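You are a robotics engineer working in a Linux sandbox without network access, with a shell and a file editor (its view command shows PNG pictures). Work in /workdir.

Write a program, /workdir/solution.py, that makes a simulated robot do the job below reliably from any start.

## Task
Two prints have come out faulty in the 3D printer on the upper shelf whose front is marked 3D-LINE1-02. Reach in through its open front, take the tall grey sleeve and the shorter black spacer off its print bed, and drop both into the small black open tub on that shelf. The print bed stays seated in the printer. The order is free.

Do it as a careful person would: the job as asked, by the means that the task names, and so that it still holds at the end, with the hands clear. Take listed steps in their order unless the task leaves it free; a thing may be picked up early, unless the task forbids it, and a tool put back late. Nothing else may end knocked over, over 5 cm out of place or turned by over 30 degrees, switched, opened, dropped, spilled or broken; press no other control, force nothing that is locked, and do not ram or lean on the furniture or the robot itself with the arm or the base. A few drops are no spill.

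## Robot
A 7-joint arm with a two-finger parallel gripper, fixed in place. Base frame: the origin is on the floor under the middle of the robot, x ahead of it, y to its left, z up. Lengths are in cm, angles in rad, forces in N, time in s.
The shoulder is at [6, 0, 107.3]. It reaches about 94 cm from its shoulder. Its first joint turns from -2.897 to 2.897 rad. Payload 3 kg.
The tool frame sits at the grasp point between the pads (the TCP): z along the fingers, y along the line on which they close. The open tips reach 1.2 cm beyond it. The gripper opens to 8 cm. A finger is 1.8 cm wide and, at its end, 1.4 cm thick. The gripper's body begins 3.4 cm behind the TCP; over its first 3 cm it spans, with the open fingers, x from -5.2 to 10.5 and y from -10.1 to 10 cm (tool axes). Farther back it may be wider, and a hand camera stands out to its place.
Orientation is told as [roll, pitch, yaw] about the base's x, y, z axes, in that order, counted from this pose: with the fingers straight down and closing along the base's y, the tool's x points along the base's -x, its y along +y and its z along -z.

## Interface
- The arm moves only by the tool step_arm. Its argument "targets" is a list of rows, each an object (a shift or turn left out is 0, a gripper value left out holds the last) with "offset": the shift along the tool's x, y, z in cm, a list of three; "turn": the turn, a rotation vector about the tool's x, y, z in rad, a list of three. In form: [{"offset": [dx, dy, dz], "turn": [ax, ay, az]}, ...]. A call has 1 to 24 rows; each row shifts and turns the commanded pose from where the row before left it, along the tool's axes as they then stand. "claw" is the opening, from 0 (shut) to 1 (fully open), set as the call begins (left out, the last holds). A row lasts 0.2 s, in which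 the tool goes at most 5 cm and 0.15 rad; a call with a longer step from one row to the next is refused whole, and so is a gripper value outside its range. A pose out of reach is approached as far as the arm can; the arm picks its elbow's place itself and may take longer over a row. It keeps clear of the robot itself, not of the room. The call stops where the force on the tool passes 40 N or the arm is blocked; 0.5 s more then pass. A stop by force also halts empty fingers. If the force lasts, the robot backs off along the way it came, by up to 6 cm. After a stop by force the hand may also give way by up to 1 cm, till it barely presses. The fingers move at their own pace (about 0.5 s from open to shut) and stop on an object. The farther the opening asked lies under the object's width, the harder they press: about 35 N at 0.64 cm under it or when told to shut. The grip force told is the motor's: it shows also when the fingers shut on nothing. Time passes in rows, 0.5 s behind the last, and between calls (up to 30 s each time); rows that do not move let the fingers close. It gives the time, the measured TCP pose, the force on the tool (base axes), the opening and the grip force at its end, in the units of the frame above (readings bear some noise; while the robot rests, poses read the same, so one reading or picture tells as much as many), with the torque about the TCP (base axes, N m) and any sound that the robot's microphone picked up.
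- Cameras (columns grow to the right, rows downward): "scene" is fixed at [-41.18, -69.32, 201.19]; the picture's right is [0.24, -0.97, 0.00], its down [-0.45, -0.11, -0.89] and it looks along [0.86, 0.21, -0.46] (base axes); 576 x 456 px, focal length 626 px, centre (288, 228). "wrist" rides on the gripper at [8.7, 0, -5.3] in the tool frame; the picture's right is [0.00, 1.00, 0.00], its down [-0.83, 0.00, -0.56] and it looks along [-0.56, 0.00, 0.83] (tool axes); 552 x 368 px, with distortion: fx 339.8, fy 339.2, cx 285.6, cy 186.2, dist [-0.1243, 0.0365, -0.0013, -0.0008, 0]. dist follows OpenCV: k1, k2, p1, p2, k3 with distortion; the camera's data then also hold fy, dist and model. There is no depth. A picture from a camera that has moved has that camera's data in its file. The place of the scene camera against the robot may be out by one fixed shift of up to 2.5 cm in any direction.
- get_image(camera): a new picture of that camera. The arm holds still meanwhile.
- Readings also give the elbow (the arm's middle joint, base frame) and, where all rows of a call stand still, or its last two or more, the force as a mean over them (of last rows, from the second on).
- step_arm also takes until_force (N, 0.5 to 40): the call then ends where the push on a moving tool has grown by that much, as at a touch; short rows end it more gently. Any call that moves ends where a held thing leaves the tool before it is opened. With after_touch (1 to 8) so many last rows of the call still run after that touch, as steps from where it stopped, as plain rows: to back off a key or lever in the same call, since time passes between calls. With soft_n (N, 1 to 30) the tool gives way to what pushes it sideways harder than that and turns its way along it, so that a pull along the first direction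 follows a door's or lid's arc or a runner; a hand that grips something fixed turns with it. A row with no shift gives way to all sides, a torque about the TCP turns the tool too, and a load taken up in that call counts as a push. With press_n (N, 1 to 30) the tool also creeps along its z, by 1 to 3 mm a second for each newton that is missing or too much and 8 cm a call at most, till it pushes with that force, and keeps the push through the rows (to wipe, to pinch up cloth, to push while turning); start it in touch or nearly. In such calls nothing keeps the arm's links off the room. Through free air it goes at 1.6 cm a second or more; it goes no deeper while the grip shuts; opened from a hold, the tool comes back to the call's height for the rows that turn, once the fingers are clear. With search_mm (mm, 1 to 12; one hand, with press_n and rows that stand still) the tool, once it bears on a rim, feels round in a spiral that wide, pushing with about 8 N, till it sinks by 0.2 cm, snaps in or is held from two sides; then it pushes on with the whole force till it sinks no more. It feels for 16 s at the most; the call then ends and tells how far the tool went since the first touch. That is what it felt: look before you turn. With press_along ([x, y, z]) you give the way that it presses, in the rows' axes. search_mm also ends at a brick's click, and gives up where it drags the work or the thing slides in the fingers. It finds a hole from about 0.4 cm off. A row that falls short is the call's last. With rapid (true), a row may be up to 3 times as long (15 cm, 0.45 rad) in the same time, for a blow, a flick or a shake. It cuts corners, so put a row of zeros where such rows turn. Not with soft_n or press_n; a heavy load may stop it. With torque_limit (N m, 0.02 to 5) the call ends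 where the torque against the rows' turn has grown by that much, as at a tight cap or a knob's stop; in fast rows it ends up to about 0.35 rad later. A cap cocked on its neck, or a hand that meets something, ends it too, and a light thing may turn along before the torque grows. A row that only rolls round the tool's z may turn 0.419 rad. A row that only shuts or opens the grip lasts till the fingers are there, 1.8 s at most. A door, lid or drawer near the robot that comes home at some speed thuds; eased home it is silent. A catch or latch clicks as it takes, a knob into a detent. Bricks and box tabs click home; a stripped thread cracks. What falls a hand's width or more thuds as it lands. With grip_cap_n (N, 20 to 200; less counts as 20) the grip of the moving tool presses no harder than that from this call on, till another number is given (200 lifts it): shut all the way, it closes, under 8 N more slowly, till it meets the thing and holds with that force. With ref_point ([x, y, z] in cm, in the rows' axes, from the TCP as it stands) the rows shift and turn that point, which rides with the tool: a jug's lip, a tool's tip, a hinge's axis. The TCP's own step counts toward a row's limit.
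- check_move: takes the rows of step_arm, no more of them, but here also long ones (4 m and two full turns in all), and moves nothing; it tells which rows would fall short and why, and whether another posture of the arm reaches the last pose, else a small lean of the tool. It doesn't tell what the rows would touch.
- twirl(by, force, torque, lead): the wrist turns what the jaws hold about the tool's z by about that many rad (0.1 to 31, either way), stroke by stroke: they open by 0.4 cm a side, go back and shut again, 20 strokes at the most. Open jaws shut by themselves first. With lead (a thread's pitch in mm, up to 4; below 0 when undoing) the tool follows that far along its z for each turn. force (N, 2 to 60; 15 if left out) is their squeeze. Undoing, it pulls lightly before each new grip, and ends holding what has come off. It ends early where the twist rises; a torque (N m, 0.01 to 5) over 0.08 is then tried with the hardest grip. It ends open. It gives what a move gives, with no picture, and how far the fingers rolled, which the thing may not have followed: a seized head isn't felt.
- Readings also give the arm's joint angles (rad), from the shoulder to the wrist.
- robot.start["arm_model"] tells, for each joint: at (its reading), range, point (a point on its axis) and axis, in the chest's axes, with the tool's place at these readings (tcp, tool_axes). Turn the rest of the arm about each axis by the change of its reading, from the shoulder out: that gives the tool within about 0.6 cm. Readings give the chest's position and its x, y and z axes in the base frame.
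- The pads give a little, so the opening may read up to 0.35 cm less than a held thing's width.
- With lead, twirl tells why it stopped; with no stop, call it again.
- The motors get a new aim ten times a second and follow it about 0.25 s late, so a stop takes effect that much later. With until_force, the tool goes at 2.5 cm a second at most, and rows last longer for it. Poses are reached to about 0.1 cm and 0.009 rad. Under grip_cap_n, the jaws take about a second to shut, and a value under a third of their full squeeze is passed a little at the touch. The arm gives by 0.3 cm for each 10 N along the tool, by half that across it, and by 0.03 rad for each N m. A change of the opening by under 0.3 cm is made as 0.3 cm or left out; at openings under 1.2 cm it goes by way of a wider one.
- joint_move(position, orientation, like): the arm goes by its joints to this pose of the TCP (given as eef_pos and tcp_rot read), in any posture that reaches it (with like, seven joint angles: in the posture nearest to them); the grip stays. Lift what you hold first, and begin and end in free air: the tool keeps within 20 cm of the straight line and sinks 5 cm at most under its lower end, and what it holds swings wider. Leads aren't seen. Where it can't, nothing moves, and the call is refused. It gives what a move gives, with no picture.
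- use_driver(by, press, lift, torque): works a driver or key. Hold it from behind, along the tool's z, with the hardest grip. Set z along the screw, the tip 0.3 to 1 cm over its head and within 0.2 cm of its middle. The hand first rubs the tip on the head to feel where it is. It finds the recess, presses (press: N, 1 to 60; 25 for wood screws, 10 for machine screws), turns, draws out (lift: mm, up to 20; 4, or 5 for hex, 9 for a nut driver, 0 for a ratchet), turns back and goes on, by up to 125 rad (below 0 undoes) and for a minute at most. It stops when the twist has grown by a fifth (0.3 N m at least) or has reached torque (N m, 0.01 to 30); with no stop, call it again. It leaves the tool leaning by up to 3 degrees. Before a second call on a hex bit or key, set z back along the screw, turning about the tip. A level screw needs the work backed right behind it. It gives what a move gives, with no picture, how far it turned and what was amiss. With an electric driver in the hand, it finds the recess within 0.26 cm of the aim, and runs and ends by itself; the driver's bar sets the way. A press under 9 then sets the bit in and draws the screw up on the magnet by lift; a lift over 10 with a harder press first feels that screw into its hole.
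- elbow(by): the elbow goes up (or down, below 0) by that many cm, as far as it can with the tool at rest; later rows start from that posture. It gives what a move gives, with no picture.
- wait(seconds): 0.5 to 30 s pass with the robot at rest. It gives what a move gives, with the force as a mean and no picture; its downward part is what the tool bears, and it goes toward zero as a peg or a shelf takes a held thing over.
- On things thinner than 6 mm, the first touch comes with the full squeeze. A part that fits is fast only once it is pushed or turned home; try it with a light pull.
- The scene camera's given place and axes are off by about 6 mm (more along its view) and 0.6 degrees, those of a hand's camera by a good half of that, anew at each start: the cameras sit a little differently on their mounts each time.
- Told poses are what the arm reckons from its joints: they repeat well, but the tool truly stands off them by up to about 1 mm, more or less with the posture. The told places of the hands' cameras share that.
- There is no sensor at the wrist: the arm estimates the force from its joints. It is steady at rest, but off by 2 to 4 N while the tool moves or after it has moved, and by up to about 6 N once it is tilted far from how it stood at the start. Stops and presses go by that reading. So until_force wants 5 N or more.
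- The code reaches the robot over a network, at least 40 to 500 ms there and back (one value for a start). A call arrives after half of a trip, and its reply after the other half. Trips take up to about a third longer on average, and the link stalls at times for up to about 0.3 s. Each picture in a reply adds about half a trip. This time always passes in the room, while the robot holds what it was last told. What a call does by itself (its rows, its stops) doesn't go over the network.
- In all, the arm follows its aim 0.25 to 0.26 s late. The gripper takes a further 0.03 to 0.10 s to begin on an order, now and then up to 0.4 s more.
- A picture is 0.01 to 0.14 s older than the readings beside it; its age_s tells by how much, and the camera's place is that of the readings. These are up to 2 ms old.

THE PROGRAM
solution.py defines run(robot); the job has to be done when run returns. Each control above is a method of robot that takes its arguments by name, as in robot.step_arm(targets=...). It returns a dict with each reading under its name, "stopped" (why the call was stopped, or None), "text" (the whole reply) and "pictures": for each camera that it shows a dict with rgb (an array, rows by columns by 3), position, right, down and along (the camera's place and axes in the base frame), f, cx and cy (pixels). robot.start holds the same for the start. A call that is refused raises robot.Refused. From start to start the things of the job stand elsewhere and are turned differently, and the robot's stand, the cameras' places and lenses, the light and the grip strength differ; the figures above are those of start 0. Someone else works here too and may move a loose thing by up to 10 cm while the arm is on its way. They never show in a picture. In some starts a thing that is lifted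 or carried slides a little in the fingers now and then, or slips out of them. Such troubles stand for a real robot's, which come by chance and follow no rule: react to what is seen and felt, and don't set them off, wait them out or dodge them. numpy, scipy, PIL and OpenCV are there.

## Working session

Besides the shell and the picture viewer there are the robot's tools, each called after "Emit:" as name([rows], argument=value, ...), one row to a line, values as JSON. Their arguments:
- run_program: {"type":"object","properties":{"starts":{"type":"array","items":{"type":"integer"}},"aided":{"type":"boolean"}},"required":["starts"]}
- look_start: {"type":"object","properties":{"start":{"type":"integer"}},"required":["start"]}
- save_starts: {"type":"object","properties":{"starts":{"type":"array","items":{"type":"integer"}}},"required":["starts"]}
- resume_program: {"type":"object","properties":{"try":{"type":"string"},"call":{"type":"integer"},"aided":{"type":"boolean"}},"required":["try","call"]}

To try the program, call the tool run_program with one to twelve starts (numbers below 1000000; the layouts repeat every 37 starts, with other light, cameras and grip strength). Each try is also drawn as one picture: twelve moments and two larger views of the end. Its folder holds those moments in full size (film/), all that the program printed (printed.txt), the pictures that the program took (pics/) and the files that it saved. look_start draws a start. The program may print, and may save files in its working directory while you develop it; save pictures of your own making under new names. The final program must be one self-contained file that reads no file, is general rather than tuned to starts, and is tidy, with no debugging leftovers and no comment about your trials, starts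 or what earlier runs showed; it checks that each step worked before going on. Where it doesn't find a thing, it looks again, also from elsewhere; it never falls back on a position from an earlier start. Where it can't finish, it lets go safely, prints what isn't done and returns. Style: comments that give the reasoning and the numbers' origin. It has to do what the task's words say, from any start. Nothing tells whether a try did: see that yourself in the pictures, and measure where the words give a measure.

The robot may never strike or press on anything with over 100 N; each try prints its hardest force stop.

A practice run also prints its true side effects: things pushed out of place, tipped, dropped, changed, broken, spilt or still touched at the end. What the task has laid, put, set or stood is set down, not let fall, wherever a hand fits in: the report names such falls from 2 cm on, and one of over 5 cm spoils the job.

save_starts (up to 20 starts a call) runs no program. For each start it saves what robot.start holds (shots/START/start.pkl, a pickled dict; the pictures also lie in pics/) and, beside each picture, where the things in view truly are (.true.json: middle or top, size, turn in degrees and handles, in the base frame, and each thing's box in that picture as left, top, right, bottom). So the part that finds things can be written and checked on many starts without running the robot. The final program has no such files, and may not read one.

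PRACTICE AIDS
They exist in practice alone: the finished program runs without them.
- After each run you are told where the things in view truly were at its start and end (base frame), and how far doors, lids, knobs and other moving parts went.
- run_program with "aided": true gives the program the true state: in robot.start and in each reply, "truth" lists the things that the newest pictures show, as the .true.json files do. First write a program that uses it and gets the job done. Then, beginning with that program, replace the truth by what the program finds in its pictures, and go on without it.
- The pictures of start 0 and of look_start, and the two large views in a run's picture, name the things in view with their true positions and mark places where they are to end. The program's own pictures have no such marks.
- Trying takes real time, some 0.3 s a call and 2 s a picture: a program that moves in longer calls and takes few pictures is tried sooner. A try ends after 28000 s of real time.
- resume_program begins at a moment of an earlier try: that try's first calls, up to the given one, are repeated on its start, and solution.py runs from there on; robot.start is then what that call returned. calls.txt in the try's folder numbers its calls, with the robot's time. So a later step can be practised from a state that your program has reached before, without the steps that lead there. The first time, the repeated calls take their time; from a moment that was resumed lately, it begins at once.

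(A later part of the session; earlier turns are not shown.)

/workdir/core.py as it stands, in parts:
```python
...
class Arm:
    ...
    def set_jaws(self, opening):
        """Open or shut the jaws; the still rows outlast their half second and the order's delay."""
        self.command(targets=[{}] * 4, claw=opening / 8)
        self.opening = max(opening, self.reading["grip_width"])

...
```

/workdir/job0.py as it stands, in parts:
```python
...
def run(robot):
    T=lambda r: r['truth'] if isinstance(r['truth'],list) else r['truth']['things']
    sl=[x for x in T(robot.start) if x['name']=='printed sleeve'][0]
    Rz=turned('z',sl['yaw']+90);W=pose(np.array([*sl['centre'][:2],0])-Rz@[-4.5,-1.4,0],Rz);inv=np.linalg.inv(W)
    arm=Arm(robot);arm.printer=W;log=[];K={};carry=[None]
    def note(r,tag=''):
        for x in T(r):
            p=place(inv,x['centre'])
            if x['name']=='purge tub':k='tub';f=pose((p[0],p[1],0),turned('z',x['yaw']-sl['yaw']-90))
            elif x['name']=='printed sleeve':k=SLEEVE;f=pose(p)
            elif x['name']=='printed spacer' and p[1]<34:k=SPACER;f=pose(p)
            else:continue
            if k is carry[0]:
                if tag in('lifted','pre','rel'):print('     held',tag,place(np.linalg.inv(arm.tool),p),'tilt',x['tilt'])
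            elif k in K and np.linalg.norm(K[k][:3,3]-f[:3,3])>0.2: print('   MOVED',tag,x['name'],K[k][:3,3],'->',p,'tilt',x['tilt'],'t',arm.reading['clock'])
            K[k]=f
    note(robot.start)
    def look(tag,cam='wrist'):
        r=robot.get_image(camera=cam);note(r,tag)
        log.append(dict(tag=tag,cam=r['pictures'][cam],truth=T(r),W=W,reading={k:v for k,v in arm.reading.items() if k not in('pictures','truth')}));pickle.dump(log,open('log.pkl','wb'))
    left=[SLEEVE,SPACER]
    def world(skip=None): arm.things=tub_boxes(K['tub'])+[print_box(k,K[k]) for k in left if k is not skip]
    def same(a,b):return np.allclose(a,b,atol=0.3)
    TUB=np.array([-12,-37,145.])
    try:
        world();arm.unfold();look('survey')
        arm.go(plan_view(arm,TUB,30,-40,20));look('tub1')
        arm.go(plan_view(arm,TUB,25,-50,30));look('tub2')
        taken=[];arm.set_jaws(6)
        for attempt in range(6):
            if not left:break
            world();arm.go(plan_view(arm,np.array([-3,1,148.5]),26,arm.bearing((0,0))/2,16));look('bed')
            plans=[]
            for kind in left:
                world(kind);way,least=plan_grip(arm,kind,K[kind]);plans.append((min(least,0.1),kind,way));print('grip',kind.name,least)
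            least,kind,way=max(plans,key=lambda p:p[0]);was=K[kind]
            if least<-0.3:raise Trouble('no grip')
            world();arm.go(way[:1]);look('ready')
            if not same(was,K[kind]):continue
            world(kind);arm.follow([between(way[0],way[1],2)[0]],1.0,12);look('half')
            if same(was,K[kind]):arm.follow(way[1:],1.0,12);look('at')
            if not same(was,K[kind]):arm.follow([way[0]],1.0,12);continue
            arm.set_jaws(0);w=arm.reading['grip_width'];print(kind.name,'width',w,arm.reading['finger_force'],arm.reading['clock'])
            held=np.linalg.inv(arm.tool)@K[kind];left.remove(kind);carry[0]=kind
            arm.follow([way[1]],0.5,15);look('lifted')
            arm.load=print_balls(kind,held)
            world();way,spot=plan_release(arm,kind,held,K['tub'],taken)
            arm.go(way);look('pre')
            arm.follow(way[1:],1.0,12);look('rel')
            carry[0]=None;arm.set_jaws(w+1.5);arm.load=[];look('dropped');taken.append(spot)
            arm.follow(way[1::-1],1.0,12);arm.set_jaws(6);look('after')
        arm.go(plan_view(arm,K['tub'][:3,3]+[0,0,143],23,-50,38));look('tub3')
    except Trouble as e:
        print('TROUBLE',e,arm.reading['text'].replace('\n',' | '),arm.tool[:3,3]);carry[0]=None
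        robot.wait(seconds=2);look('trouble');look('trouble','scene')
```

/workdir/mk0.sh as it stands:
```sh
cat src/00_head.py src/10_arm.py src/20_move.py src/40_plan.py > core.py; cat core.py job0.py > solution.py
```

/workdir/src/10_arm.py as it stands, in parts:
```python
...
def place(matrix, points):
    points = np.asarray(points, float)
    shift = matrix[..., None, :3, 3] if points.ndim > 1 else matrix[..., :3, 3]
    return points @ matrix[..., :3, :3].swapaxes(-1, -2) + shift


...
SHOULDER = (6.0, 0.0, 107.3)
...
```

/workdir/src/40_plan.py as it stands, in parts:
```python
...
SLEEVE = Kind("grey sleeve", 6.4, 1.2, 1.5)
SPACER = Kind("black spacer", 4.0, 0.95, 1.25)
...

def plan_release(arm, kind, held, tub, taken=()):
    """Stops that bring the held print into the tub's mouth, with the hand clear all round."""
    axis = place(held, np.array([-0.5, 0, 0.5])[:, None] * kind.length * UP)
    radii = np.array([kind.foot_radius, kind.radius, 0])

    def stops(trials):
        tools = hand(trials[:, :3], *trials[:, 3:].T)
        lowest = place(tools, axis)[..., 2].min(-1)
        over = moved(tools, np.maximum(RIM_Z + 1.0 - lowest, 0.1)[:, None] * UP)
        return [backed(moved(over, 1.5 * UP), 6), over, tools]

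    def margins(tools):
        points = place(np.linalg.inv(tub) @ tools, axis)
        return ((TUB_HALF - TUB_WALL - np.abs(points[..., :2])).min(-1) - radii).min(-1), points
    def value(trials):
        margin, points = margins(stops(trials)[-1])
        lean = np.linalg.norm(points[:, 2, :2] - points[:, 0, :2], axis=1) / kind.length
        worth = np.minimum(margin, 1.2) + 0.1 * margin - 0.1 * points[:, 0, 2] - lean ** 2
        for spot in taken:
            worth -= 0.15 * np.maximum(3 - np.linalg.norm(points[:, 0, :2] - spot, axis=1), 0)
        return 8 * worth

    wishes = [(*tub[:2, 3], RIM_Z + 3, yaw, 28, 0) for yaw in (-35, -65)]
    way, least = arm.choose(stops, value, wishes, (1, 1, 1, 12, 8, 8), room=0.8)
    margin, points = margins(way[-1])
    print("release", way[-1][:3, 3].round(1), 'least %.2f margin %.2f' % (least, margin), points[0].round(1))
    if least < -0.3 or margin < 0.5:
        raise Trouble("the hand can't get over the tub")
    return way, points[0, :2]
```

```bash
cd /workdir; python - <<'E'
s=open('src/40_plan.py').read()
s=s.replace("def plan_release(arm, kind, held, tub, taken=()):","def plan_release(arm, kind, held, tub, toward):")
s=s.replace('''        worth = np.minimum(margin, 1.2) + 0.1 * margin - 0.1 * points[:, 0, 2] - lean ** 2
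        for spot in taken:
            worth -= 0.15 * np.maximum(3 - np.linalg.norm(points[:, 0, :2] - spot, axis=1), 0)
        return 8 * worth
''','''        return 8 * (np.minimum(margin, 1.1) + 0.1 * margin - 0.1 * points[:, 0, 2] - 2 * lean ** 2
                    + 0.3 * end * points[:, 0, 1])
''')
s=s.replace('''    radii = np.array([kind.foot_radius, kind.radius, 0])
''','''    radii = np.array([kind.foot_radius, kind.radius, 0])
    end = np.sign(tub[:3, 1] @ toward)
''')
s=s.replace("return way, points[0, :2]","return way")
open('src/40_plan.py','w').write(s)
s=open('job0.py').read()
s=s.replace("left=[SLEEVE,SPACER]","left=[SPACER,SLEEVE]")
s=s.replace("taken=[];arm.set_jaws(6)","arm.set_jaws(6);far=K['tub'][:3,1]*np.sign(K['tub'][:3,1]@(K['tub'][:3,3]-place(inv,SHOULDER)))")
s=s.replace("way,spot=plan_release(arm,kind,held,K['tub'],taken)","way=plan_release(arm,kind,held,K['tub'],far if left else -far)").replace(";taken.append(spot)","")
s=s.replace(";print('grip',kind.name,least)","").replace(";print(kind.name,'width',w,arm.reading['finger_force'],arm.reading['clock'])","")
s=s.replace("if tag in('lifted','pre','rel'):print(","if np.linalg.norm(place(np.linalg.inv(arm.tool),p)-carry[1][:3,3])>0.3:print(").replace("carry=[None]","carry=[None,None]").replace("carry[0]=kind","carry[:]=kind,held")
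s=s.replace("elif k in K and np.linalg.norm(K[k][:3,3]-f[:3,3])>0.2:","elif k in K and tag not in('dropped','after') and np.linalg.norm(K[k][:3,3]-f[:3,3])>0.2:")
s=s.replace("look('tub3')","look('tub3')\n        print('in tub',[place(np.linalg.inv(K['tub']),K[k][:3,3]).round(1).tolist() for k in(SPACER,SLEEVE)])")
s=s.replace("arm.reading['text'].replace('\\n',' | ')","arm.reading['text'].split('chest axes')[-1][60:].replace('\\n',' | '),arm.reading['clock'],arm.reading['grip_width']")
open('job0.py','w').write(s)
E
sh mk0.sh; export OMP_NUM_THREADS=1; (python dry.py $(seq 0 2 36) > p1.txt 2>&1 &); python dry.py $(seq 1 2 35) > p2.txt 2>&1; sleep 25; cat p1.txt p2.txt | grep -v 'held\|in tub' | sed 's/release//; s/worst \([^ ]*\) .*/w\1/' | tr '\n' ' ' | sed 's/=====/\n/g' | tr -s ' '
```

```text
 ['0'] [ -8.1 -38.4 150.5] least 0.19 margin 1.10 [ 0.5 0.5 147.5] [ -9.6 -38.8 150.4] least 0.04 margin 0.97 [ 0.3 1.8 146.5] w0.0 
 ['2'] [ -8.2 -40.7 150. ] least 0.48 margin 1.15 [ 0.4 -1.9 146.9] [ -8.8 -37. 148.7] least 0.36 margin 1.11 [ -0.3 1.7 144.8] w0.6 
 ['4'] [-17. -40.4 151. ] least 0.65 margin 1.40 [ -0.2 -1.6 147.9] [-15.1 -37.9 148.2] least 0.38 margin 1.11 [ -0.2 1.7 144.3] w-1.5 
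 ['6'] [ -7.5 -37.1 150. ] least 0.62 margin 1.12 [ -0.1 -1.9 146.9] [-10.8 -36. 147.8] least 0.38 margin 1.23 [ 0.2 1.6 143.9] w-0.2 
 ['8'] [-14.2 -39.6 148.3] least 0.44 margin 1.13 [ -0.5 -1.9 145.2] [-11.8 -37.5 147.8] least 0.32 margin 1.06 [ -0.2 1.7 143.9] w-9.8 
 ['10'] [-13.2 -40.1 149.7] least 0.45 margin 1.13 [ -0.3 -1.9 146.6] [-12.8 -36.4 148.5] least 0.28 margin 1.15 [ -0.2 1.7 144.6] w0.3 
 ['12'] [ -9.1 -34.7 148.3] least 0.47 margin 1.10 [ 0. 2. 145.2] [-12.4 -36.9 149. ] least 0.79 margin 1.11 [ -0.2 -1.7 145.1] w-0.0 
 ['14'] [ -8. -39. 149.7] least 0.25 margin 1.45 [ 0.2 -1.5 146.6] [ -9.6 -36.6 148.5] least 0.65 margin 1.12 [ 0.2 1.7 144.6] w0.1 
 ['16'] [-13.2 -39.1 150.2] least 0.47 margin 1.32 [ -0.3 -1.5 147.1] [-10.7 -36.5 148.4] least 0.59 margin 1.09 [ -0. 1.7 144.5] w-0.3 
 ['18'] [-14.8 -39.3 149. ] least 0.46 margin 1.10 [ -0. -1.9 146. ] [-14.7 -35.4 148.2] least 0.55 margin 1.08 [ 0. 1.7 144.3] w-0.4 
 ['20'] [-15.6 -39.9 149.2] least 0.58 margin 1.09 [ 0. 2. 146.1] [-15.3 -36.1 147.9] least 0.25 margin 1.17 [ 0.2 -1.6 144. ] w0.5 
 ['22'] [ -7. -38.4 151.5] least 0.43 margin 1.30 [ 0.4 -0.3 148.5] [ -8.6 -38.9 149.5] least 0.33 margin 1.16 [ 0.2 1.6 145.6] w0.3 
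 ['24'] [ -9.6 -37.8 148.8] least 0.35 margin 1.10 [ -0. 1.9 145.8] [-12.8 -35.2 147.6] least 0.19 margin 1.08 [ -0.1 -1.7 143.7] w0.2 
 ['26'] [ -6.6 -36.4 150.1] least 0.40 margin 1.10 [ 0.6 -1.9 147. ] [-10. -36.7 148.6] least 0.33 margin 1.11 [ 0.3 1.7 144.7] w0.4 
 ['28'] [-12.3 -38.7 149.2] least 0.53 margin 1.05 [ -0.6 1.9 146.1] [-15.2 -40. 148.9] least 0.57 margin 1.22 [ -0.1 -1.6 145.1] w-0.2 
 ['30'] [-12.5 -40.2 149.6] least 0.38 margin 1.16 [ 0. -1.9 146.6] [-12.7 -36.5 148.6] least 0.55 margin 1.12 [ 0. 1.7 144.7] w0.4 
 ['32'] [ -8.3 -40.9 149.4] least 0.38 margin 1.10 [ 0.4 -1.9 146.3] [-10. -37.5 149.1] least 0.35 margin 1.11 [ 0. 1.7 145.2] w0.3 
 ['34'] [ -8.9 -39.8 150.3] least 0.40 margin 1.10 [ 0.6 -1.8 147.2] [-12.1 -38. 148.8] least 0.48 margin 1.07 [ -0.3 1.7 144.9] w0.2 
 ['1'] [ -8.9 -38.8 150.1] least 0.50 margin 1.13 [ -0.3 -1.9 147. ] [ -7.2 -35.8 148.9] least 0.62 margin 1.15 [ 0.1 1.6 145. ] w0.5 
 ['3'] [-14.9 -37.7 149. ] least 0.37 margin 1.09 [ 0.5 2. 145.9] [-17.6 -34.7 147.6] least 0.17 margin 1.13 [ -0.1 -1.7 143.7] w1.0 
 ['5'] [ -7. -40.2 150. ] least 0.33 margin 1.24 [ 0.2 1.5 147.1] [ -9. -38.1 149.8] least 0.44 margin 1.10 [ -0.1 -1.7 145.9] w0.3 
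 ['7'] [-12.6 -39. 149.5] least 0.52 margin 1.06 [ 0.5 -2. 146.4] [-15.5 -37.6 148.6] least 0.33 margin 1.10 [ 0.3 1.7 144.7] w-0.3 
 ['9'] [-10.5 -36.3 149.5] least 0.65 margin 1.11 [ -0.5 1.9 146.4] [-14.6 -36.6 148.6] least 0.68 margin 1.10 [ -0.1 -1.7 144.7] w0.6 
 ['11'] [-12.2 -39.2 149.3] least 0.29 margin 1.11 [ -0.2 1.9 146.3] [-15.6 -39.8 149.2] least 0.55 margin 1.10 [ -0.2 -1.7 145.3] w0.3 
 ['13'] [ -7.5 -34.6 148.3] least 0.17 margin 1.11 [ 0.5 -1.9 145.2] [-11.1 -35.9 148. ] least 0.26 margin 1.07 [ 0.3 1.7 144.1] w0.3 
 ['15'] [ -7.8 -39.1 149.5] least 0.13 margin 1.28 [ 0.4 1.6 146.4] [ -9.8 -36.4 148.4] least 0.45 margin 1.11 [ -0.1 -1.7 144.5] w-0.7 
 ['17'] [-11.5 -36.4 147.6] least 0.21 margin 1.10 [ 0.1 -1.9 144.6] [-13.1 -39.1 149. ] least 0.35 margin 1.11 [ 0.2 1.7 145.2] w0.3 
 ['19'] [ -8.9 -35.2 149.8] least 0.49 margin 1.14 [ -0.5 1.8 146.8] [-11.3 -37.2 148.7] least 0.65 margin 1.33 [ 0. -1.5 144.8] w0.5 
 ['21'] [-13.7 -39.6 149.2] least 0.27 margin 1.11 [ -0.4 -1.9 146.1] [-12. -36.7 147.9] least 0.27 margin 1.14 [ -0.2 1.7 144. ] w-0.3 
 ['23'] [-12.2 -37.5 149.9] least 0.68 margin 1.22 [ -0.2 -1.8 146.8] [-12.2 -33.8 148.2] least 0.53 margin 1.12 [ -0.3 1.7 144.3] w0.8 
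 ['25'] [-15.3 -40.8 148.8] least 0.07 margin 1.18 [ 0.2 1.9 145.7] [-15.6 -37.1 148. ] least 0.44 margin 1.10 [ 0.1 -1.7 144.1] w-0.0 
 ['27'] [-12.6 -39.9 150.7] least 0.38 margin 1.59 [ -0.1 -1.3 147.6] [-13.5 -37.4 148.2] least 0.47 margin 1.13 [ -0. 1.7 144.3] w-0.1 
 ['29'] [-14.1 -35. 148. ] least 0.26 margin 1.11 [ 0.5 -1.9 144.9] [-16.2 -37.7 147.8] least 0.20 margin 1.13 [ -0.1 1.7 143.9] w0.6 
 ['31'] [-17.9 -40. 149.4] least 0.63 margin 1.28 [ 0.3 1.8 146.3] [-15.4 -38.2 147.4] least 0.45 margin 1.11 [ 0.3 -1.7 143.6] w-1.3 
 ['33'] [-11.3 -38.6 149.4] least 0.52 margin 1.16 [ 0.5 -1.9 146.3] [-13.3 -35.2 147.7] least 0.31 margin 1.09 [ -0.3 1.7 143.8] w-0.4 
 ['35'] [-12.8 -39. 149. ] least 0.54 margin 1.22 [ -0.3 1.8 145.9] [-15.6 -38.6 148. ] least 0.58 margin 1.06 [ -0.3 -1.7 144.1] w-0.2 
```

Emit:
run_program(starts=[49,50,51,52,53,54,55,56,57,58,59,60], aided=true)

```text
start 49: the program ran to its end; ended at 104 s after 51 calls; force stops 0; side effects: none; picture: runs/012_start49/film.png
truly, at the start (base frame, cm): printed sleeve middle [67.0, 10.0, 151.7], turned -90.0 degrees; purge tub middle [60.9, -24.5, 142.8], turned -50.0 degrees; printed spacer middle [66.5, 19.0, 150.5], turned -90.0 degrees; upper right printer start key middle [55.0, -8.4, 141.7], slid to -0.0 (shut 0.0, open 0.2); upper right printer bed-down key middle [55.0, -13.2, 141.7], slid to -0.0 (shut 0.0, open 0.2); snap hook middle [43.6, -37.0, 130.9], turned -90.0 degrees; print bed middle [71.5, 11.4, 148.1], turned -90.0 degrees
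truly, at the end (base frame, cm): printed sleeve middle [59.1, -24.9, 142.5], turned -148.0 degrees; purge tub middle [60.9, -24.5, 142.8], turned -50.0 degrees; printed spacer middle [61.9, -22.1, 141.3], turned -114.0 degrees; upper right printer bed-down key middle [55.0, -13.2, 141.7], slid to -0.0 (shut 0.0, open 0.2); upper right printer start key middle [55.0, -8.4, 141.7], slid to -0.0 (shut 0.0, open 0.2); snap hook middle [43.6, -37.0, 130.9], turned -90.0 degrees; print bed middle [71.5, 11.4, 148.1], turned -90.0 degrees; upper right printer middle [71.5, 11.4, 157.2], turned -90.0 degrees; upper right printer bed lift middle [75.1, 11.4, 146.6], slid to -0.0 (shut -0.2, open 16.9); upper right printer top lid middle [70.3, 11.4, 175.2], turned to -0.0 degrees (shut 0.0, open 100.0)
truly, parts that move: upper right printer start key slides from 0 (shut) to 2 (open) mm: -0 at the start, -0 to -0 on the way, -0 at the end; upper right printer bed-down key slides from 0 (shut) to 2 (open) mm: -0 at the start, -0 to -0 on the way, -0 at the end; upper right printer top lid turns from 0 (shut) to 100 (open) degrees: -0 at the start, -0 to -0 on the way, -0 at the end; upper right printer bed lift slides from -2 (shut) to 169 (open) mm: -0 at the start, -0 to -0 on the way, -0 at the end; upper right printer power switch turns from -11 (shut) to 11 (open) degrees: 11 at the start, 11 to 11 on the way, 11 at the end
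release [ -9.3 -34.5 148.1] least 0.35 margin 1.11 [ -0.4   1.9 145. ]
release [-11.8 -37.1 148.2] least 0.15 margin 1.10 [ -0.2  -1.7 144.3]
in tub [[-1.2, 2.3, 141.3], [-0.9, -1.6, 142.5]]

start 50: the program ran to its end; ended at 108 s after 51 calls; force stops 0; side effects: none; picture: runs/012_start50/film.png
truly, at the start (base frame, cm): printed sleeve middle [54.4, 54.4, 151.7], turned -45.0 degrees; purge tub middle [75.1, 26.7, 142.8], turned 149.0 degrees; printed spacer middle [47.7, 60.5, 150.5], turned -45.0 degrees; upper right printer bed-down key middle [62.4, 29.6, 141.7], slid to -0.0 (shut 0.0, open 0.2); upper right printer start key middle [59.0, 32.9, 141.7], slid to -0.0 (shut 0.0, open 0.2)
truly, at the end (base frame, cm): printed sleeve middle [73.1, 25.4, 144.0], turned -90.0 degrees; purge tub middle [74.7, 26.9, 142.8], turned 152.0 degrees; printed spacer middle [75.4, 25.1, 140.4], turned 151.0 degrees; upper right printer bed-down key middle [62.4, 29.6, 141.7], slid to -0.0 (shut 0.0, open 0.2); upper right printer start key middle [59.0, 32.9, 141.7], slid to -0.0 (shut 0.0, open 0.2); print bed middle [56.6, 58.6, 148.1], turned -45.0 degrees; upper right printer middle [56.6, 58.6, 157.2], turned -45.0 degrees; upper right printer bed lift middle [59.2, 61.2, 146.6], slid to -0.0 (shut -0.2, open 16.9); upper right printer top lid middle [55.8, 57.8, 175.2], turned to -0.0 degrees (shut 0.0, open 100.0)
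truly, parts that move: upper right printer bed-down key slides from 0 (shut) to 2 (open) mm: -0 at the start, -0 to -0 on the way, -0 at the end; upper right printer start key slides from 0 (shut) to 2 (open) mm: -0 at the start, -0 to -0 on the way, -0 at the end; upper right printer top lid turns from 0 (shut) to 100 (open) degrees: -0 at the start, -0 to -0 on the way, -0 at the end; upper right printer bed lift slides from -2 (shut) to 169 (open) mm: -0 at the start, -0 to -0 on the way, -0 at the end; upper right printer power switch turns from -11 (shut) to 11 (open) degrees: 11 at the start, 11 to 11 on the way, 11 at the end
release [ -7.5 -35.1 149. ] least 0.67 margin 1.11 [  0.3  -1.9 146. ]
release [-10.9 -35.3 147.8] least 0.25 margin 1.12 [  0.2   1.7 144. ]
in tub [[-1.5, 1.3, 140.4], [0.7, 2.1, 144.0]]

start 51: the program ran to its end; ended at 101 s after 51 calls; force stops 0; side effects: none; picture: runs/012_start51/film.png
truly, at the start (base frame, cm): printed sleeve middle [72.0, -5.0, 151.7], turned -90.0 degrees; purge tub middle [67.4, -41.4, 142.8], turned 31.0 degrees; printed spacer middle [71.5, 4.0, 150.5], turned -90.0 degrees; upper right printer start key middle [60.0, -23.4, 141.7], slid to -0.0 (shut 0.0, open 0.2); upper right printer bed-down key middle [60.0, -28.2, 141.7], slid to -0.0 (shut 0.0, open 0.2); print bed middle [76.5, -3.6, 148.1], turned -90.0 degrees; upper right printer bed lift middle [80.1, -3.6, 146.6], slid to -0.0 (shut -0.2, open 16.9); upper right printer middle [76.5, -3.6, 157.2], turned -90.0 degrees
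truly, at the end (base frame, cm): printed sleeve middle [67.2, -38.5, 143.4], turned -143.0 degrees; purge tub middle [67.8, -40.4, 142.8], turned 30.0 degrees; printed spacer middle [67.6, -42.6, 140.4], turned -143.0 degrees; upper right printer bed-down key middle [60.0, -28.2, 141.7], slid to -0.0 (shut 0.0, open 0.2); upper right printer start key middle [60.0, -23.4, 141.7], slid to -0.0 (shut 0.0, open 0.2); snap hook middle [48.6, -52.0, 130.9], turned -90.0 degrees; print bed middle [76.5, -3.6, 148.1], turned -90.0 degrees; upper right printer middle [76.5, -3.6, 157.2], turned -90.0 degrees; upper right printer bed lift middle [80.1, -3.6, 146.6], slid to -0.0 (shut -0.2, open 16.9); upper right printer top lid middle [75.3, -3.6, 175.2], turned to -0.0 degrees (shut 0.0, open 100.0)
truly, parts that move: upper right printer start key slides from 0 (shut) to 2 (open) mm: -0 at the start, -0 to -0 on the way, -0 at the end; upper right printer bed-down key slides from 0 (shut) to 2 (open) mm: -0 at the start, -0 to -0 on the way, -0 at the end; upper right printer bed lift slides from -2 (shut) to 169 (open) mm: -0 at the start, -0 to -0 on the way, -0 at the end; upper right printer top lid turns from 0 (shut) to 100 (open) degrees: -0 at the start, -0 to -0 on the way, -0 at the end; upper right printer print head slides from -211 (shut) to 211 (open) mm: -205 at the start, -205 to -205 on the way, -205 at the end
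release [ -8.3 -39.8 150.4] least 0.51 margin 1.19 [ -0.5  -1.8 147.4]
release [ -9.7 -36.5 148.2] least 0.32 margin 1.14 [ -0.1   1.7 144.3]
in tub [[-1.3, -1.8, 140.4], [0.4, 1.9, 143.4]]

start 52: the program ran to its end; ended at 115 s after 51 calls; force stops 0; side effects: none; picture: runs/012_start52/film.png
truly, at the start (base frame, cm): printed sleeve middle [57.0, 0.0, 151.7], turned -90.0 degrees; purge tub middle [52.7, -36.2, 142.8], turned -133.0 degrees; printed spacer middle [56.5, 9.0, 150.5], turned -90.0 degrees; upper right printer start key middle [45.0, -18.4, 141.7], slid to -0.0 (shut 0.0, open 0.2); upper right printer bed-down key middle [45.0, -23.2, 141.7], slid to -0.0 (shut 0.0, open 0.2); print bed middle [61.5, 1.4, 148.1], turned -90.0 degrees; upper right printer bed lift middle [65.1, 1.4, 146.6], slid to -0.0 (shut -0.2, open 16.9)
truly, at the end (base frame, cm): printed sleeve middle [51.6, -35.0, 142.5], turned -128.0 degrees; purge tub middle [52.7, -36.3, 142.8], turned -133.0 degrees; printed spacer middle [53.8, -37.6, 141.3], turned -130.0 degrees; print bed middle [61.5, 1.4, 148.1], turned -90.0 degrees; upper right printer middle [61.5, 1.4, 157.2], turned -90.0 degrees; upper right printer bed lift middle [65.1, 1.4, 146.6], slid to -0.0 (shut -0.2, open 16.9); upper right printer top lid middle [60.3, 1.4, 175.2], turned to -0.0 degrees (shut 0.0, open 100.0)
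truly, parts that move: upper right printer start key slides from 0 (shut) to 2 (open) mm: -0 at the start, -0 to -0 on the way, -0 at the end; upper right printer bed-down key slides from 0 (shut) to 2 (open) mm: -0 at the start, -0 to -0 on the way, -0 at the end; upper right printer bed lift slides from -2 (shut) to 169 (open) mm: -0 at the start, -0 to -0 on the way, -0 at the end; upper right printer top lid turns from 0 (shut) to 100 (open) degrees: -0 at the start, -0 to -0 on the way, -0 at the end; upper right printer power switch turns from -11 (shut) to 11 (open) degrees: 11 at the start, 11 to 11 on the way, 11 at the end
release [ -7.8 -39.  150.9] least 0.58 margin 1.35 [  0.3   1.7 147.7]
release [ -9.9 -36.5 148.1] least 0.39 margin 1.13 [ -0.   -1.7 144.2]
in tub [[0.2, 1.7, 141.3], [-0.2, -1.7, 142.5]]

start 53: the program ran to its end; ended at 67 s after 31 calls; force stops 0; side effects: none; picture: runs/012_start53/film.png
truly, at the start (base frame, cm): printed sleeve middle [33.2, -54.4, 151.7], turned -135.0 degrees; purge tub middle [2.3, -75.0, 142.8], turned -78.0 degrees; printed spacer middle [39.2, -47.7, 150.5], turned -135.0 degrees; printed spacer middle [49.5, -17.0, 140.9], turned -135.0 degrees; upper right printer power switch middle [42.3, -27.9, 142.0], turned to 11.0 degrees (shut -11.0, open 11.0)
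truly, at the end (base frame, cm): printed sleeve middle [21.5, -54.5, 147.9], turned -159.0 degrees; purge tub middle [2.3, -75.0, 142.8], turned -78.0 degrees; upper right printer start key middle [11.7, -59.0, 141.7], slid to -0.0 (shut 0.0, open 0.2); upper right printer bed-down key middle [8.3, -62.4, 141.7], slid to -0.0 (shut 0.0, open 0.2); print bed middle [37.4, -56.6, 148.1], turned -135.0 degrees; upper right printer middle [37.4, -56.6, 157.2], turned -135.0 degrees; upper right printer bed lift middle [40.0, -59.2, 146.6], slid to -0.0 (shut -0.2, open 16.9); upper right printer top lid middle [36.6, -55.8, 175.2], turned to -0.0 degrees (shut 0.0, open 100.0); upper right printer power switch middle [42.3, -27.9, 142.0], turned to 11.0 degrees (shut -11.0, open 11.0)
truly, parts that move: upper right printer power switch turns from -11 (shut) to 11 (open) degrees: 11 at the start, 11 to 11 on the way, 11 at the end; upper right dry box latch turns from 0 (shut) to 80 (open) degrees: 0 at the start, 0 to 0 on the way, 0 at the end; upper right printer top lid turns from 0 (shut) to 100 (open) degrees: -0 at the start, -0 to -0 on the way, -0 at the end; upper right printer bed lift slides from -2 (shut) to 169 (open) mm: -0 at the start, -0 to -0 on the way, -0 at the end; upper right printer start key slides from 0 (shut) to 2 (open) mm: -0 at the start, -0 to -0 on the way, -0 at the end; upper right printer bed-down key slides from 0 (shut) to 2 (open) mm: -0 at the start, -0 to -0 on the way, -0 at the end
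   MOVED half printed spacer [ -4.99   7.58 150.5 ] -> [  1.72   5.53 150.5 ] tilt 0 t 40.5
release [-13.1 -38.9 150.6] least 0.61 margin 1.18 [ -0.2  -1.4 146.7]
TROUBLE the move ended early (stopped in row 9: the held thing left the tool; the commanded pose is now the measured one)  | stopped in row 9: the held thing left the tool; the commanded pose is now the measured one 63.9 0.0 [-15.8  -13.11 153.46]
   MOVED trouble printed sleeve [ -4.36  -1.54 152.3 ] -> [-12.7   -9.74 147.9 ] tilt 0 t 63.9

start 54: the program ran to its end; ended at 107 s after 51 calls; force stops 0; side effects: none; picture: runs/012_start54/film.png
truly, at the start (base frame, cm): printed sleeve middle [47.4, 47.4, 151.7], turned -45.0 degrees; purge tub middle [67.7, 16.1, 142.8], turned -166.0 degrees; printed spacer middle [40.7, 53.4, 150.5], turned -45.0 degrees; upper right printer bed-down key middle [55.3, 22.5, 141.7], slid to -0.0 (shut 0.0, open 0.2); upper right printer start key middle [51.9, 25.9, 141.7], slid to -0.0 (shut 0.0, open 0.2)
truly, at the end (base frame, cm): printed sleeve middle [67.4, 14.2, 143.9], turned -102.0 degrees; purge tub middle [67.5, 16.9, 142.8], turned -167.0 degrees; printed spacer middle [69.0, 16.6, 140.4], turned -159.0 degrees; upper right printer bed-down key middle [55.3, 22.5, 141.7], slid to -0.0 (shut 0.0, open 0.2); upper right printer start key middle [51.9, 25.9, 141.7], slid to -0.0 (shut 0.0, open 0.2); print bed middle [49.6, 51.5, 148.1], turned -45.0 degrees; upper right printer middle [49.6, 51.5, 157.2], turned -45.0 degrees; upper right printer bed lift middle [52.1, 54.1, 146.6], slid to -0.0 (shut -0.2, open 16.9); upper right printer top lid middle [48.7, 50.7, 175.2], turned to -0.0 degrees (shut 0.0, open 100.0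)
truly, parts that move: upper right printer bed-down key slides from 0 (shut) to 2 (open) mm: -0 at the start, -0 to -0 on the way, -0 at the end; upper right printer start key slides from 0 (shut) to 2 (open) mm: -0 at the start, -0 to -0 on the way, -0 at the end; upper right printer top lid turns from 0 (shut) to 100 (open) degrees: -0 at the start, -0 to -0 on the way, -0 at the end; upper right printer bed lift slides from -2 (shut) to 169 (open) mm: -0 at the start, -0 to -0 on the way, -0 at the end; upper right printer power switch turns from -11 (shut) to 11 (open) degrees: 11 at the start, 11 to 11 on the way, 11 at the end
release [-11.6 -36.3 147.6] least 0.21 margin 1.12 [  0.3  -1.9 144.4]
release [-12.7 -38.6 149.1] least 0.60 margin 1.11 [  0.    1.7 145.2]
in tub [[-1.4, 0.6, 140.4], [0.7, 2.6, 143.9]]

start 55: the program ran to its end; ended at 107 s after 52 calls; force stops 0; side effects: none; picture: runs/012_start55/film.png
truly, at the start (base frame, cm): printed sleeve middle [33.2, 33.2, 151.7], turned -45.0 degrees; purge tub middle [51.0, 0.8, 142.8], turned 41.0 degrees; printed spacer middle [26.5, 39.2, 150.5], turned -45.0 degrees; upper right printer bed-down key middle [41.1, 8.3, 141.7], slid to -0.0 (shut 0.0, open 0.2); upper right printer start key middle [37.8, 11.7, 141.7], slid to -0.0 (shut 0.0, open 0.2)
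truly, at the end (base frame, cm): printed sleeve middle [49.4, 2.6, 143.3], turned -125.0 degrees; purge tub middle [51.1, 1.3, 142.8], turned 40.0 degrees; printed spacer middle [52.6, 0.5, 140.4], turned -174.0 degrees; upper right printer bed-down key middle [41.1, 8.3, 141.7], slid to -0.0 (shut 0.0, open 0.2); upper right printer start key middle [37.8, 11.7, 141.7], slid to -0.0 (shut 0.0, open 0.2); print bed middle [35.4, 37.4, 148.1], turned -45.0 degrees; upper right printer middle [35.4, 37.4, 157.2], turned -45.0 degrees; upper right printer bed lift middle [38.0, 40.0, 146.6], slid to -0.0 (shut -0.2, open 16.9); upper right printer top lid middle [34.6, 36.6, 175.2], turned to -0.0 degrees (shut 0.0, open 100.0)
truly, parts that move: upper right printer bed-down key slides from 0 (shut) to 2 (open) mm: -0 at the start, -0 to -0 on the way, -0 at the end; upper right printer start key slides from 0 (shut) to 2 (open) mm: -0 at the start, -0 to -0 on the way, -0 at the end; upper right printer top lid turns from 0 (shut) to 100 (open) degrees: -0 at the start, -0 to -0 on the way, -0 at the end; upper right printer bed lift slides from -2 (shut) to 169 (open) mm: -0 at the start, -0 to -0 on the way, -0 at the end; upper right printer power switch turns from -11 (shut) to 11 (open) degrees: 11 at the start, 11 to 11 on the way, 11 at the end
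release [-15.  -39.3 149.3] least 0.57 margin 1.10 [ -0.1  -2.  146.2]
release [-14.7 -35.3 147.9] least 0.25 margin 1.12 [ -0.3   1.7 144. ]
in tub [[0.6, -1.6, 140.4], [-0.5, 2.1, 143.3]]

start 56: the program ran to its end; ended at 110 s after 52 calls; force stops 0; side effects: none; picture: runs/012_start56/film.png
truly, at the start (base frame, cm): printed sleeve middle [47.0, 20.0, 151.7], turned -90.0 degrees; purge tub middle [41.8, -14.9, 142.8], turned -64.0 degrees; printed spacer middle [46.5, 29.0, 150.5], turned -90.0 degrees; upper right printer power switch middle [34.7, 45.2, 142.0], turned to 11.0 degrees (shut -11.0, open 11.0); printed spacer middle [32.0, 58.0, 140.9], turned -90.0 degrees; print bed middle [51.5, 21.4, 148.1], turned -90.0 degrees; upper right printer bed lift middle [55.1, 21.4, 146.6], slid to -0.0 (shut -0.2, open 16.9)
truly, at the end (base frame, cm): printed sleeve middle [39.6, -15.1, 143.9], turned -158.0 degrees; purge tub middle [42.3, -14.5, 142.8], turned -65.0 degrees; printed spacer middle [41.6, -16.4, 140.4], turned 114.0 degrees; upper right printer bed-down key middle [35.0, -3.2, 141.7], slid to -0.0 (shut 0.0, open 0.2); print bed middle [51.5, 21.4, 148.1], turned -90.0 degrees; snap hook middle [23.6, -27.0, 130.9], turned -90.0 degrees; upper right printer middle [51.5, 21.4, 157.2], turned -90.0 degrees; upper right printer bed lift middle [55.1, 21.4, 146.6], slid to -0.0 (shut -0.2, open 16.9); upper right printer top lid middle [50.3, 21.4, 175.2], turned to -0.0 degrees (shut 0.0, open 100.0)
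truly, parts that move: upper right printer power switch turns from -11 (shut) to 11 (open) degrees: 11 at the start, 11 to 11 on the way, 11 at the end; upper right printer bed lift slides from -2 (shut) to 169 (open) mm: -0 at the start, -0 to -0 on the way, -0 at the end; upper right printer top lid turns from 0 (shut) to 100 (open) degrees: -0 at the start, -0 to -0 on the way, -0 at the end; upper right printer start key slides from 0 (shut) to 2 (open) mm: -0 at the start, -0 to -0 on the way, -0 at the end; upper right printer bed-down key slides from 0 (shut) to 2 (open) mm: -0 at the start, -0 to -0 on the way, -0 at the end
release [ -8.6 -35.1 149.3] least 0.45 margin 1.11 [ -0.5   1.9 146.2]
release [-10.5 -37.2 148.6] least 0.56 margin 1.11 [  0.1  -1.7 144.8]
in tub [[1.4, -1.4, 140.4], [-0.6, -2.7, 143.9]]

start 57: the program ran to its end; ended at 104 s after 52 calls; force stops 0; side effects: none; picture: runs/012_start57/film.png
truly, at the start (base frame, cm): printed sleeve middle [67.0, -5.0, 151.7], turned -90.0 degrees; purge tub middle [56.1, -41.1, 142.8], turned 170.0 degrees; printed spacer middle [66.5, 4.0, 150.5], turned -90.0 degrees; upper right printer start key middle [55.0, -23.4, 141.7], slid to -0.0 (shut 0.0, open 0.2); upper right printer bed-down key middle [55.0, -28.2, 141.7], slid to -0.0 (shut 0.0, open 0.2); upper right printer power switch middle [54.7, 20.2, 142.0], turned to 11.0 degrees (shut -11.0, open 11.0); print bed middle [71.5, -3.6, 148.1], turned -90.0 degrees; printed spacer middle [52.0, 33.0, 140.9], turned -90.0 degrees; upper right printer bed lift middle [75.1, -3.6, 146.6], slid to -0.0 (shut -0.2, open 16.9)
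truly, at the end (base frame, cm): printed sleeve middle [56.5, -39.5, 144.5], turned -154.0 degrees; purge tub middle [55.9, -41.0, 142.8], turned 169.0 degrees; printed spacer middle [56.0, -39.8, 140.4], turned 108.0 degrees; upper right printer bed-down key middle [55.0, -28.2, 141.7], slid to -0.0 (shut 0.0, open 0.2); print bed middle [71.5, -3.6, 148.1], turned -90.0 degrees; upper right printer middle [71.5, -3.6, 157.2], turned -90.0 degrees; upper right printer bed lift middle [75.1, -3.6, 146.6], slid to -0.0 (shut -0.2, open 16.9); upper right printer top lid middle [70.3, -3.6, 175.2], turned to -0.0 degrees (shut 0.0, open 100.0)
truly, parts that move: upper right printer start key slides from 0 (shut) to 2 (open) mm: -0 at the start, -0 to -0 on the way, -0 at the end; upper right printer bed-down key slides from 0 (shut) to 2 (open) mm: -0 at the start, -0 to -0 on the way, -0 at the end; upper right printer power switch turns from -11 (shut) to 11 (open) degrees: 11 at the start, 11 to 11 on the way, 11 at the end; upper right printer bed lift slides from -2 (shut) to 169 (open) mm: -0 at the start, -0 to -0 on the way, -0 at the end; upper right printer top lid turns from 0 (shut) to 100 (open) degrees: -0 at the start, -0 to -0 on the way, -0 at the end
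release [-15.9 -39.7 149.3] least 0.57 margin 1.13 [  0.4   1.9 146.2]
release [-15.4 -36.  148.2] least 0.16 margin 1.19 [  0.2  -1.6 144.3]
in tub [[0.1, -1.2, 140.4], [-0.3, -1.6, 144.5]]

start 58: the program ran to its end; ended at 117 s after 57 calls; force stops 0; side effects: none; picture: runs/012_start58/film.png
truly, at the start (base frame, cm): printed sleeve middle [33.2, 40.3, 151.7], turned -45.0 degrees; purge tub middle [53.4, 8.7, 142.8], turned 19.0 degrees; printed spacer middle [26.5, 46.3, 150.5], turned -45.0 degrees; upper right printer bed-down key middle [41.1, 15.4, 141.7], slid to -0.0 (shut 0.0, open 0.2); upper right printer start key middle [37.8, 18.8, 141.7], slid to -0.0 (shut 0.0, open 0.2)
truly, at the end (base frame, cm): printed sleeve middle [53.9, 7.4, 142.5], turned -118.0 degrees; purge tub middle [53.4, 8.9, 142.8], turned 19.0 degrees; printed spacer middle [51.7, 11.1, 141.3], turned -137.0 degrees; upper right printer bed-down key middle [41.1, 15.4, 141.7], slid to -0.0 (shut 0.0, open 0.2); upper right printer start key middle [37.8, 18.8, 141.7], slid to -0.0 (shut 0.0, open 0.2); print bed middle [35.4, 44.5, 148.1], turned -45.0 degrees; upper right printer middle [35.4, 44.5, 157.2], turned -45.0 degrees; upper right printer bed lift middle [38.0, 47.0, 146.6], slid to -0.0 (shut -0.2, open 16.9); upper right printer top lid middle [34.6, 43.6, 175.2], turned to -0.0 degrees (shut 0.0, open 100.0)
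truly, parts that move: upper right printer bed-down key slides from 0 (shut) to 2 (open) mm: -0 at the start, -0 to -0 on the way, -0 at the end; upper right printer start key slides from 0 (shut) to 2 (open) mm: -0 at the start, -0 to -0 on the way, -0 at the end; upper right printer top lid turns from 0 (shut) to 100 (open) degrees: -0 at the start, -0 to -0 on the way, -0 at the end; upper right printer bed lift slides from -2 (shut) to 169 (open) mm: -0 at the start, -0 to -0 on the way, -0 at the end; upper right printer power switch turns from -11 (shut) to 11 (open) degrees: 11 at the start, 11 to 11 on the way, 11 at the end
   MOVED ready printed spacer [ -4.99   7.58 150.5 ] -> [ -0.19  12.11 150.5 ] tilt 0 t 36.7
   MOVED bed printed spacer [ -0.19  12.11 150.5 ] -> [  0.73  13.02 150.5 ] tilt 0 t 39.7
release [-13.7 -39.5 149.2] least 0.39 margin 1.09 [ -0.2  -1.7 145.2]
release [-12.  -36.4 147.6] least 0.29 margin 1.17 [ -0.3   1.9 144.4]
in tub [[-0.9, 2.6, 141.3], [-0.0, -1.6, 142.5]]

start 59: the program ran to its end; ended at 127 s after 54 calls; force stops 0; side effects: none; picture: runs/012_start59/film.png
truly, at the start (base frame, cm): printed sleeve middle [47.4, 19.1, 151.7], turned -45.0 degrees; purge tub middle [72.1, -8.9, 142.8], turned 140.0 degrees; printed spacer middle [40.7, 25.1, 150.5], turned -45.0 degrees; snap hook middle [64.0, -30.7, 130.9], turned -45.0 degrees; upper right printer start key middle [51.9, -2.4, 141.7], slid to -0.0 (shut 0.0, open 0.2)
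truly, at the end (base frame, cm): printed sleeve middle [73.8, -6.9, 142.5], turned -78.0 degrees; purge tub middle [72.6, -8.5, 142.8], turned 139.0 degrees; printed spacer middle [70.3, -9.3, 141.3], turned -89.0 degrees; upper right printer bed-down key middle [55.3, -5.8, 141.7], slid to -0.0 (shut 0.0, open 0.2); upper right printer start key middle [51.9, -2.4, 141.7], slid to -0.0 (shut 0.0, open 0.2); snap hook middle [64.0, -30.7, 130.9], turned -45.0 degrees; print bed middle [49.6, 23.3, 148.1], turned -45.0 degrees; upper right printer middle [49.6, 23.3, 157.2], turned -45.0 degrees; upper right printer bed lift middle [52.1, 25.8, 146.6], slid to -0.0 (shut -0.2, open 16.9); upper right printer top lid middle [48.7, 22.4, 175.2], turned to -0.0 degrees (shut 0.0, open 100.0)
truly, parts that move: upper right printer start key slides from 0 (shut) to 2 (open) mm: -0 at the start, -0 to -0 on the way, -0 at the end; upper right printer power switch turns from -11 (shut) to 11 (open) degrees: 11 at the start, 11 to 11 on the way, 11 at the end; upper right printer top lid turns from 0 (shut) to 100 (open) degrees: -0 at the start, -0 to -0 on the way, -0 at the end; upper right printer bed lift slides from -2 (shut) to 169 (open) mm: -0 at the start, -0 to -0 on the way, -0 at the end; upper right printer bed-down key slides from 0 (shut) to 2 (open) mm: -0 at the start, -0 to -0 on the way, -0 at the end
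   MOVED ready printed spacer [ -4.99   7.58 150.5 ] -> [  4.2    4.47 150.5 ] tilt 0 t 36.2
release [ -7.  -38.5 151.6] least 0.30 margin 1.34 [  0.1  -0.5 147.8]
release [ -8.3 -38.6 149.7] least 0.43 margin 1.09 [  0.4   2.  146.7]
in tub [[1.2, 2.1, 141.3], [0.1, -2.0, 142.5]]

start 60: the program ran to its end; ended at 98 s after 51 calls; force stops 0; side effects: none; picture: runs/012_start60/film.png
truly, at the start (base frame, cm): printed sleeve middle [77.0, -5.0, 151.7], turned -90.0 degrees; purge tub middle [69.7, -39.0, 142.8], turned -2.0 degrees; printed spacer middle [76.5, 4.0, 150.5], turned -90.0 degrees; upper right printer start key middle [65.0, -23.4, 141.7], slid to -0.0 (shut 0.0, open 0.2); upper right printer bed-down key middle [65.0, -28.2, 141.7], slid to -0.0 (shut 0.0, open 0.2); print bed middle [81.5, -3.6, 148.1], turned -90.0 degrees; upper right printer bed lift middle [85.1, -3.6, 146.6], slid to -0.0 (shut -0.2, open 16.9)
truly, at the end (base frame, cm): printed sleeve middle [69.5, -36.6, 143.4], turned -134.0 degrees; purge tub middle [70.0, -38.7, 142.8], turned 0.0 degrees; printed spacer middle [70.9, -40.4, 140.4], turned 158.0 degrees; upper right printer bed-down key middle [65.0, -28.2, 141.7], slid to -0.0 (shut 0.0, open 0.2); upper right printer start key middle [65.0, -23.4, 141.7], slid to -0.0 (shut 0.0, open 0.2); snap hook middle [53.6, -52.0, 130.9], turned -90.0 degrees; print bed middle [81.5, -3.6, 148.1], turned -90.0 degrees; upper right printer middle [81.5, -3.6, 157.2], turned -90.0 degrees; upper right printer bed lift middle [85.1, -3.6, 146.6], slid to -0.0 (shut -0.2, open 16.9); upper right printer top lid middle [80.3, -3.6, 175.2], turned to -0.0 degrees (shut 0.0, open 100.0)
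truly, parts that move: upper right printer start key slides from 0 (shut) to 2 (open) mm: -0 at the start, -0 to -0 on the way, -0 at the end; upper right printer bed-down key slides from 0 (shut) to 2 (open) mm: -0 at the start, -0 to -0 on the way, -0 at the end; upper right printer bed lift slides from -2 (shut) to 169 (open) mm: -0 at the start, -0 to -0 on the way, -0 at the end; upper right printer top lid turns from 0 (shut) to 100 (open) degrees: -0 at the start, -0 to -0 on the way, -0 at the end; upper right printer power switch turns from -11 (shut) to 11 (open) degrees: 11 at the start, 11 to 11 on the way, 11 at the end
release [-12.3 -37.6 149.6] least 0.46 margin 1.14 [ -0.3  -1.9 146.6]
release [-11.4 -33.7 148. ] least 0.33 margin 1.08 [ -0.3   1.7 144.2]
in tub [[0.9, -1.7, 140.4], [-0.5, 2.1, 143.4]]
```

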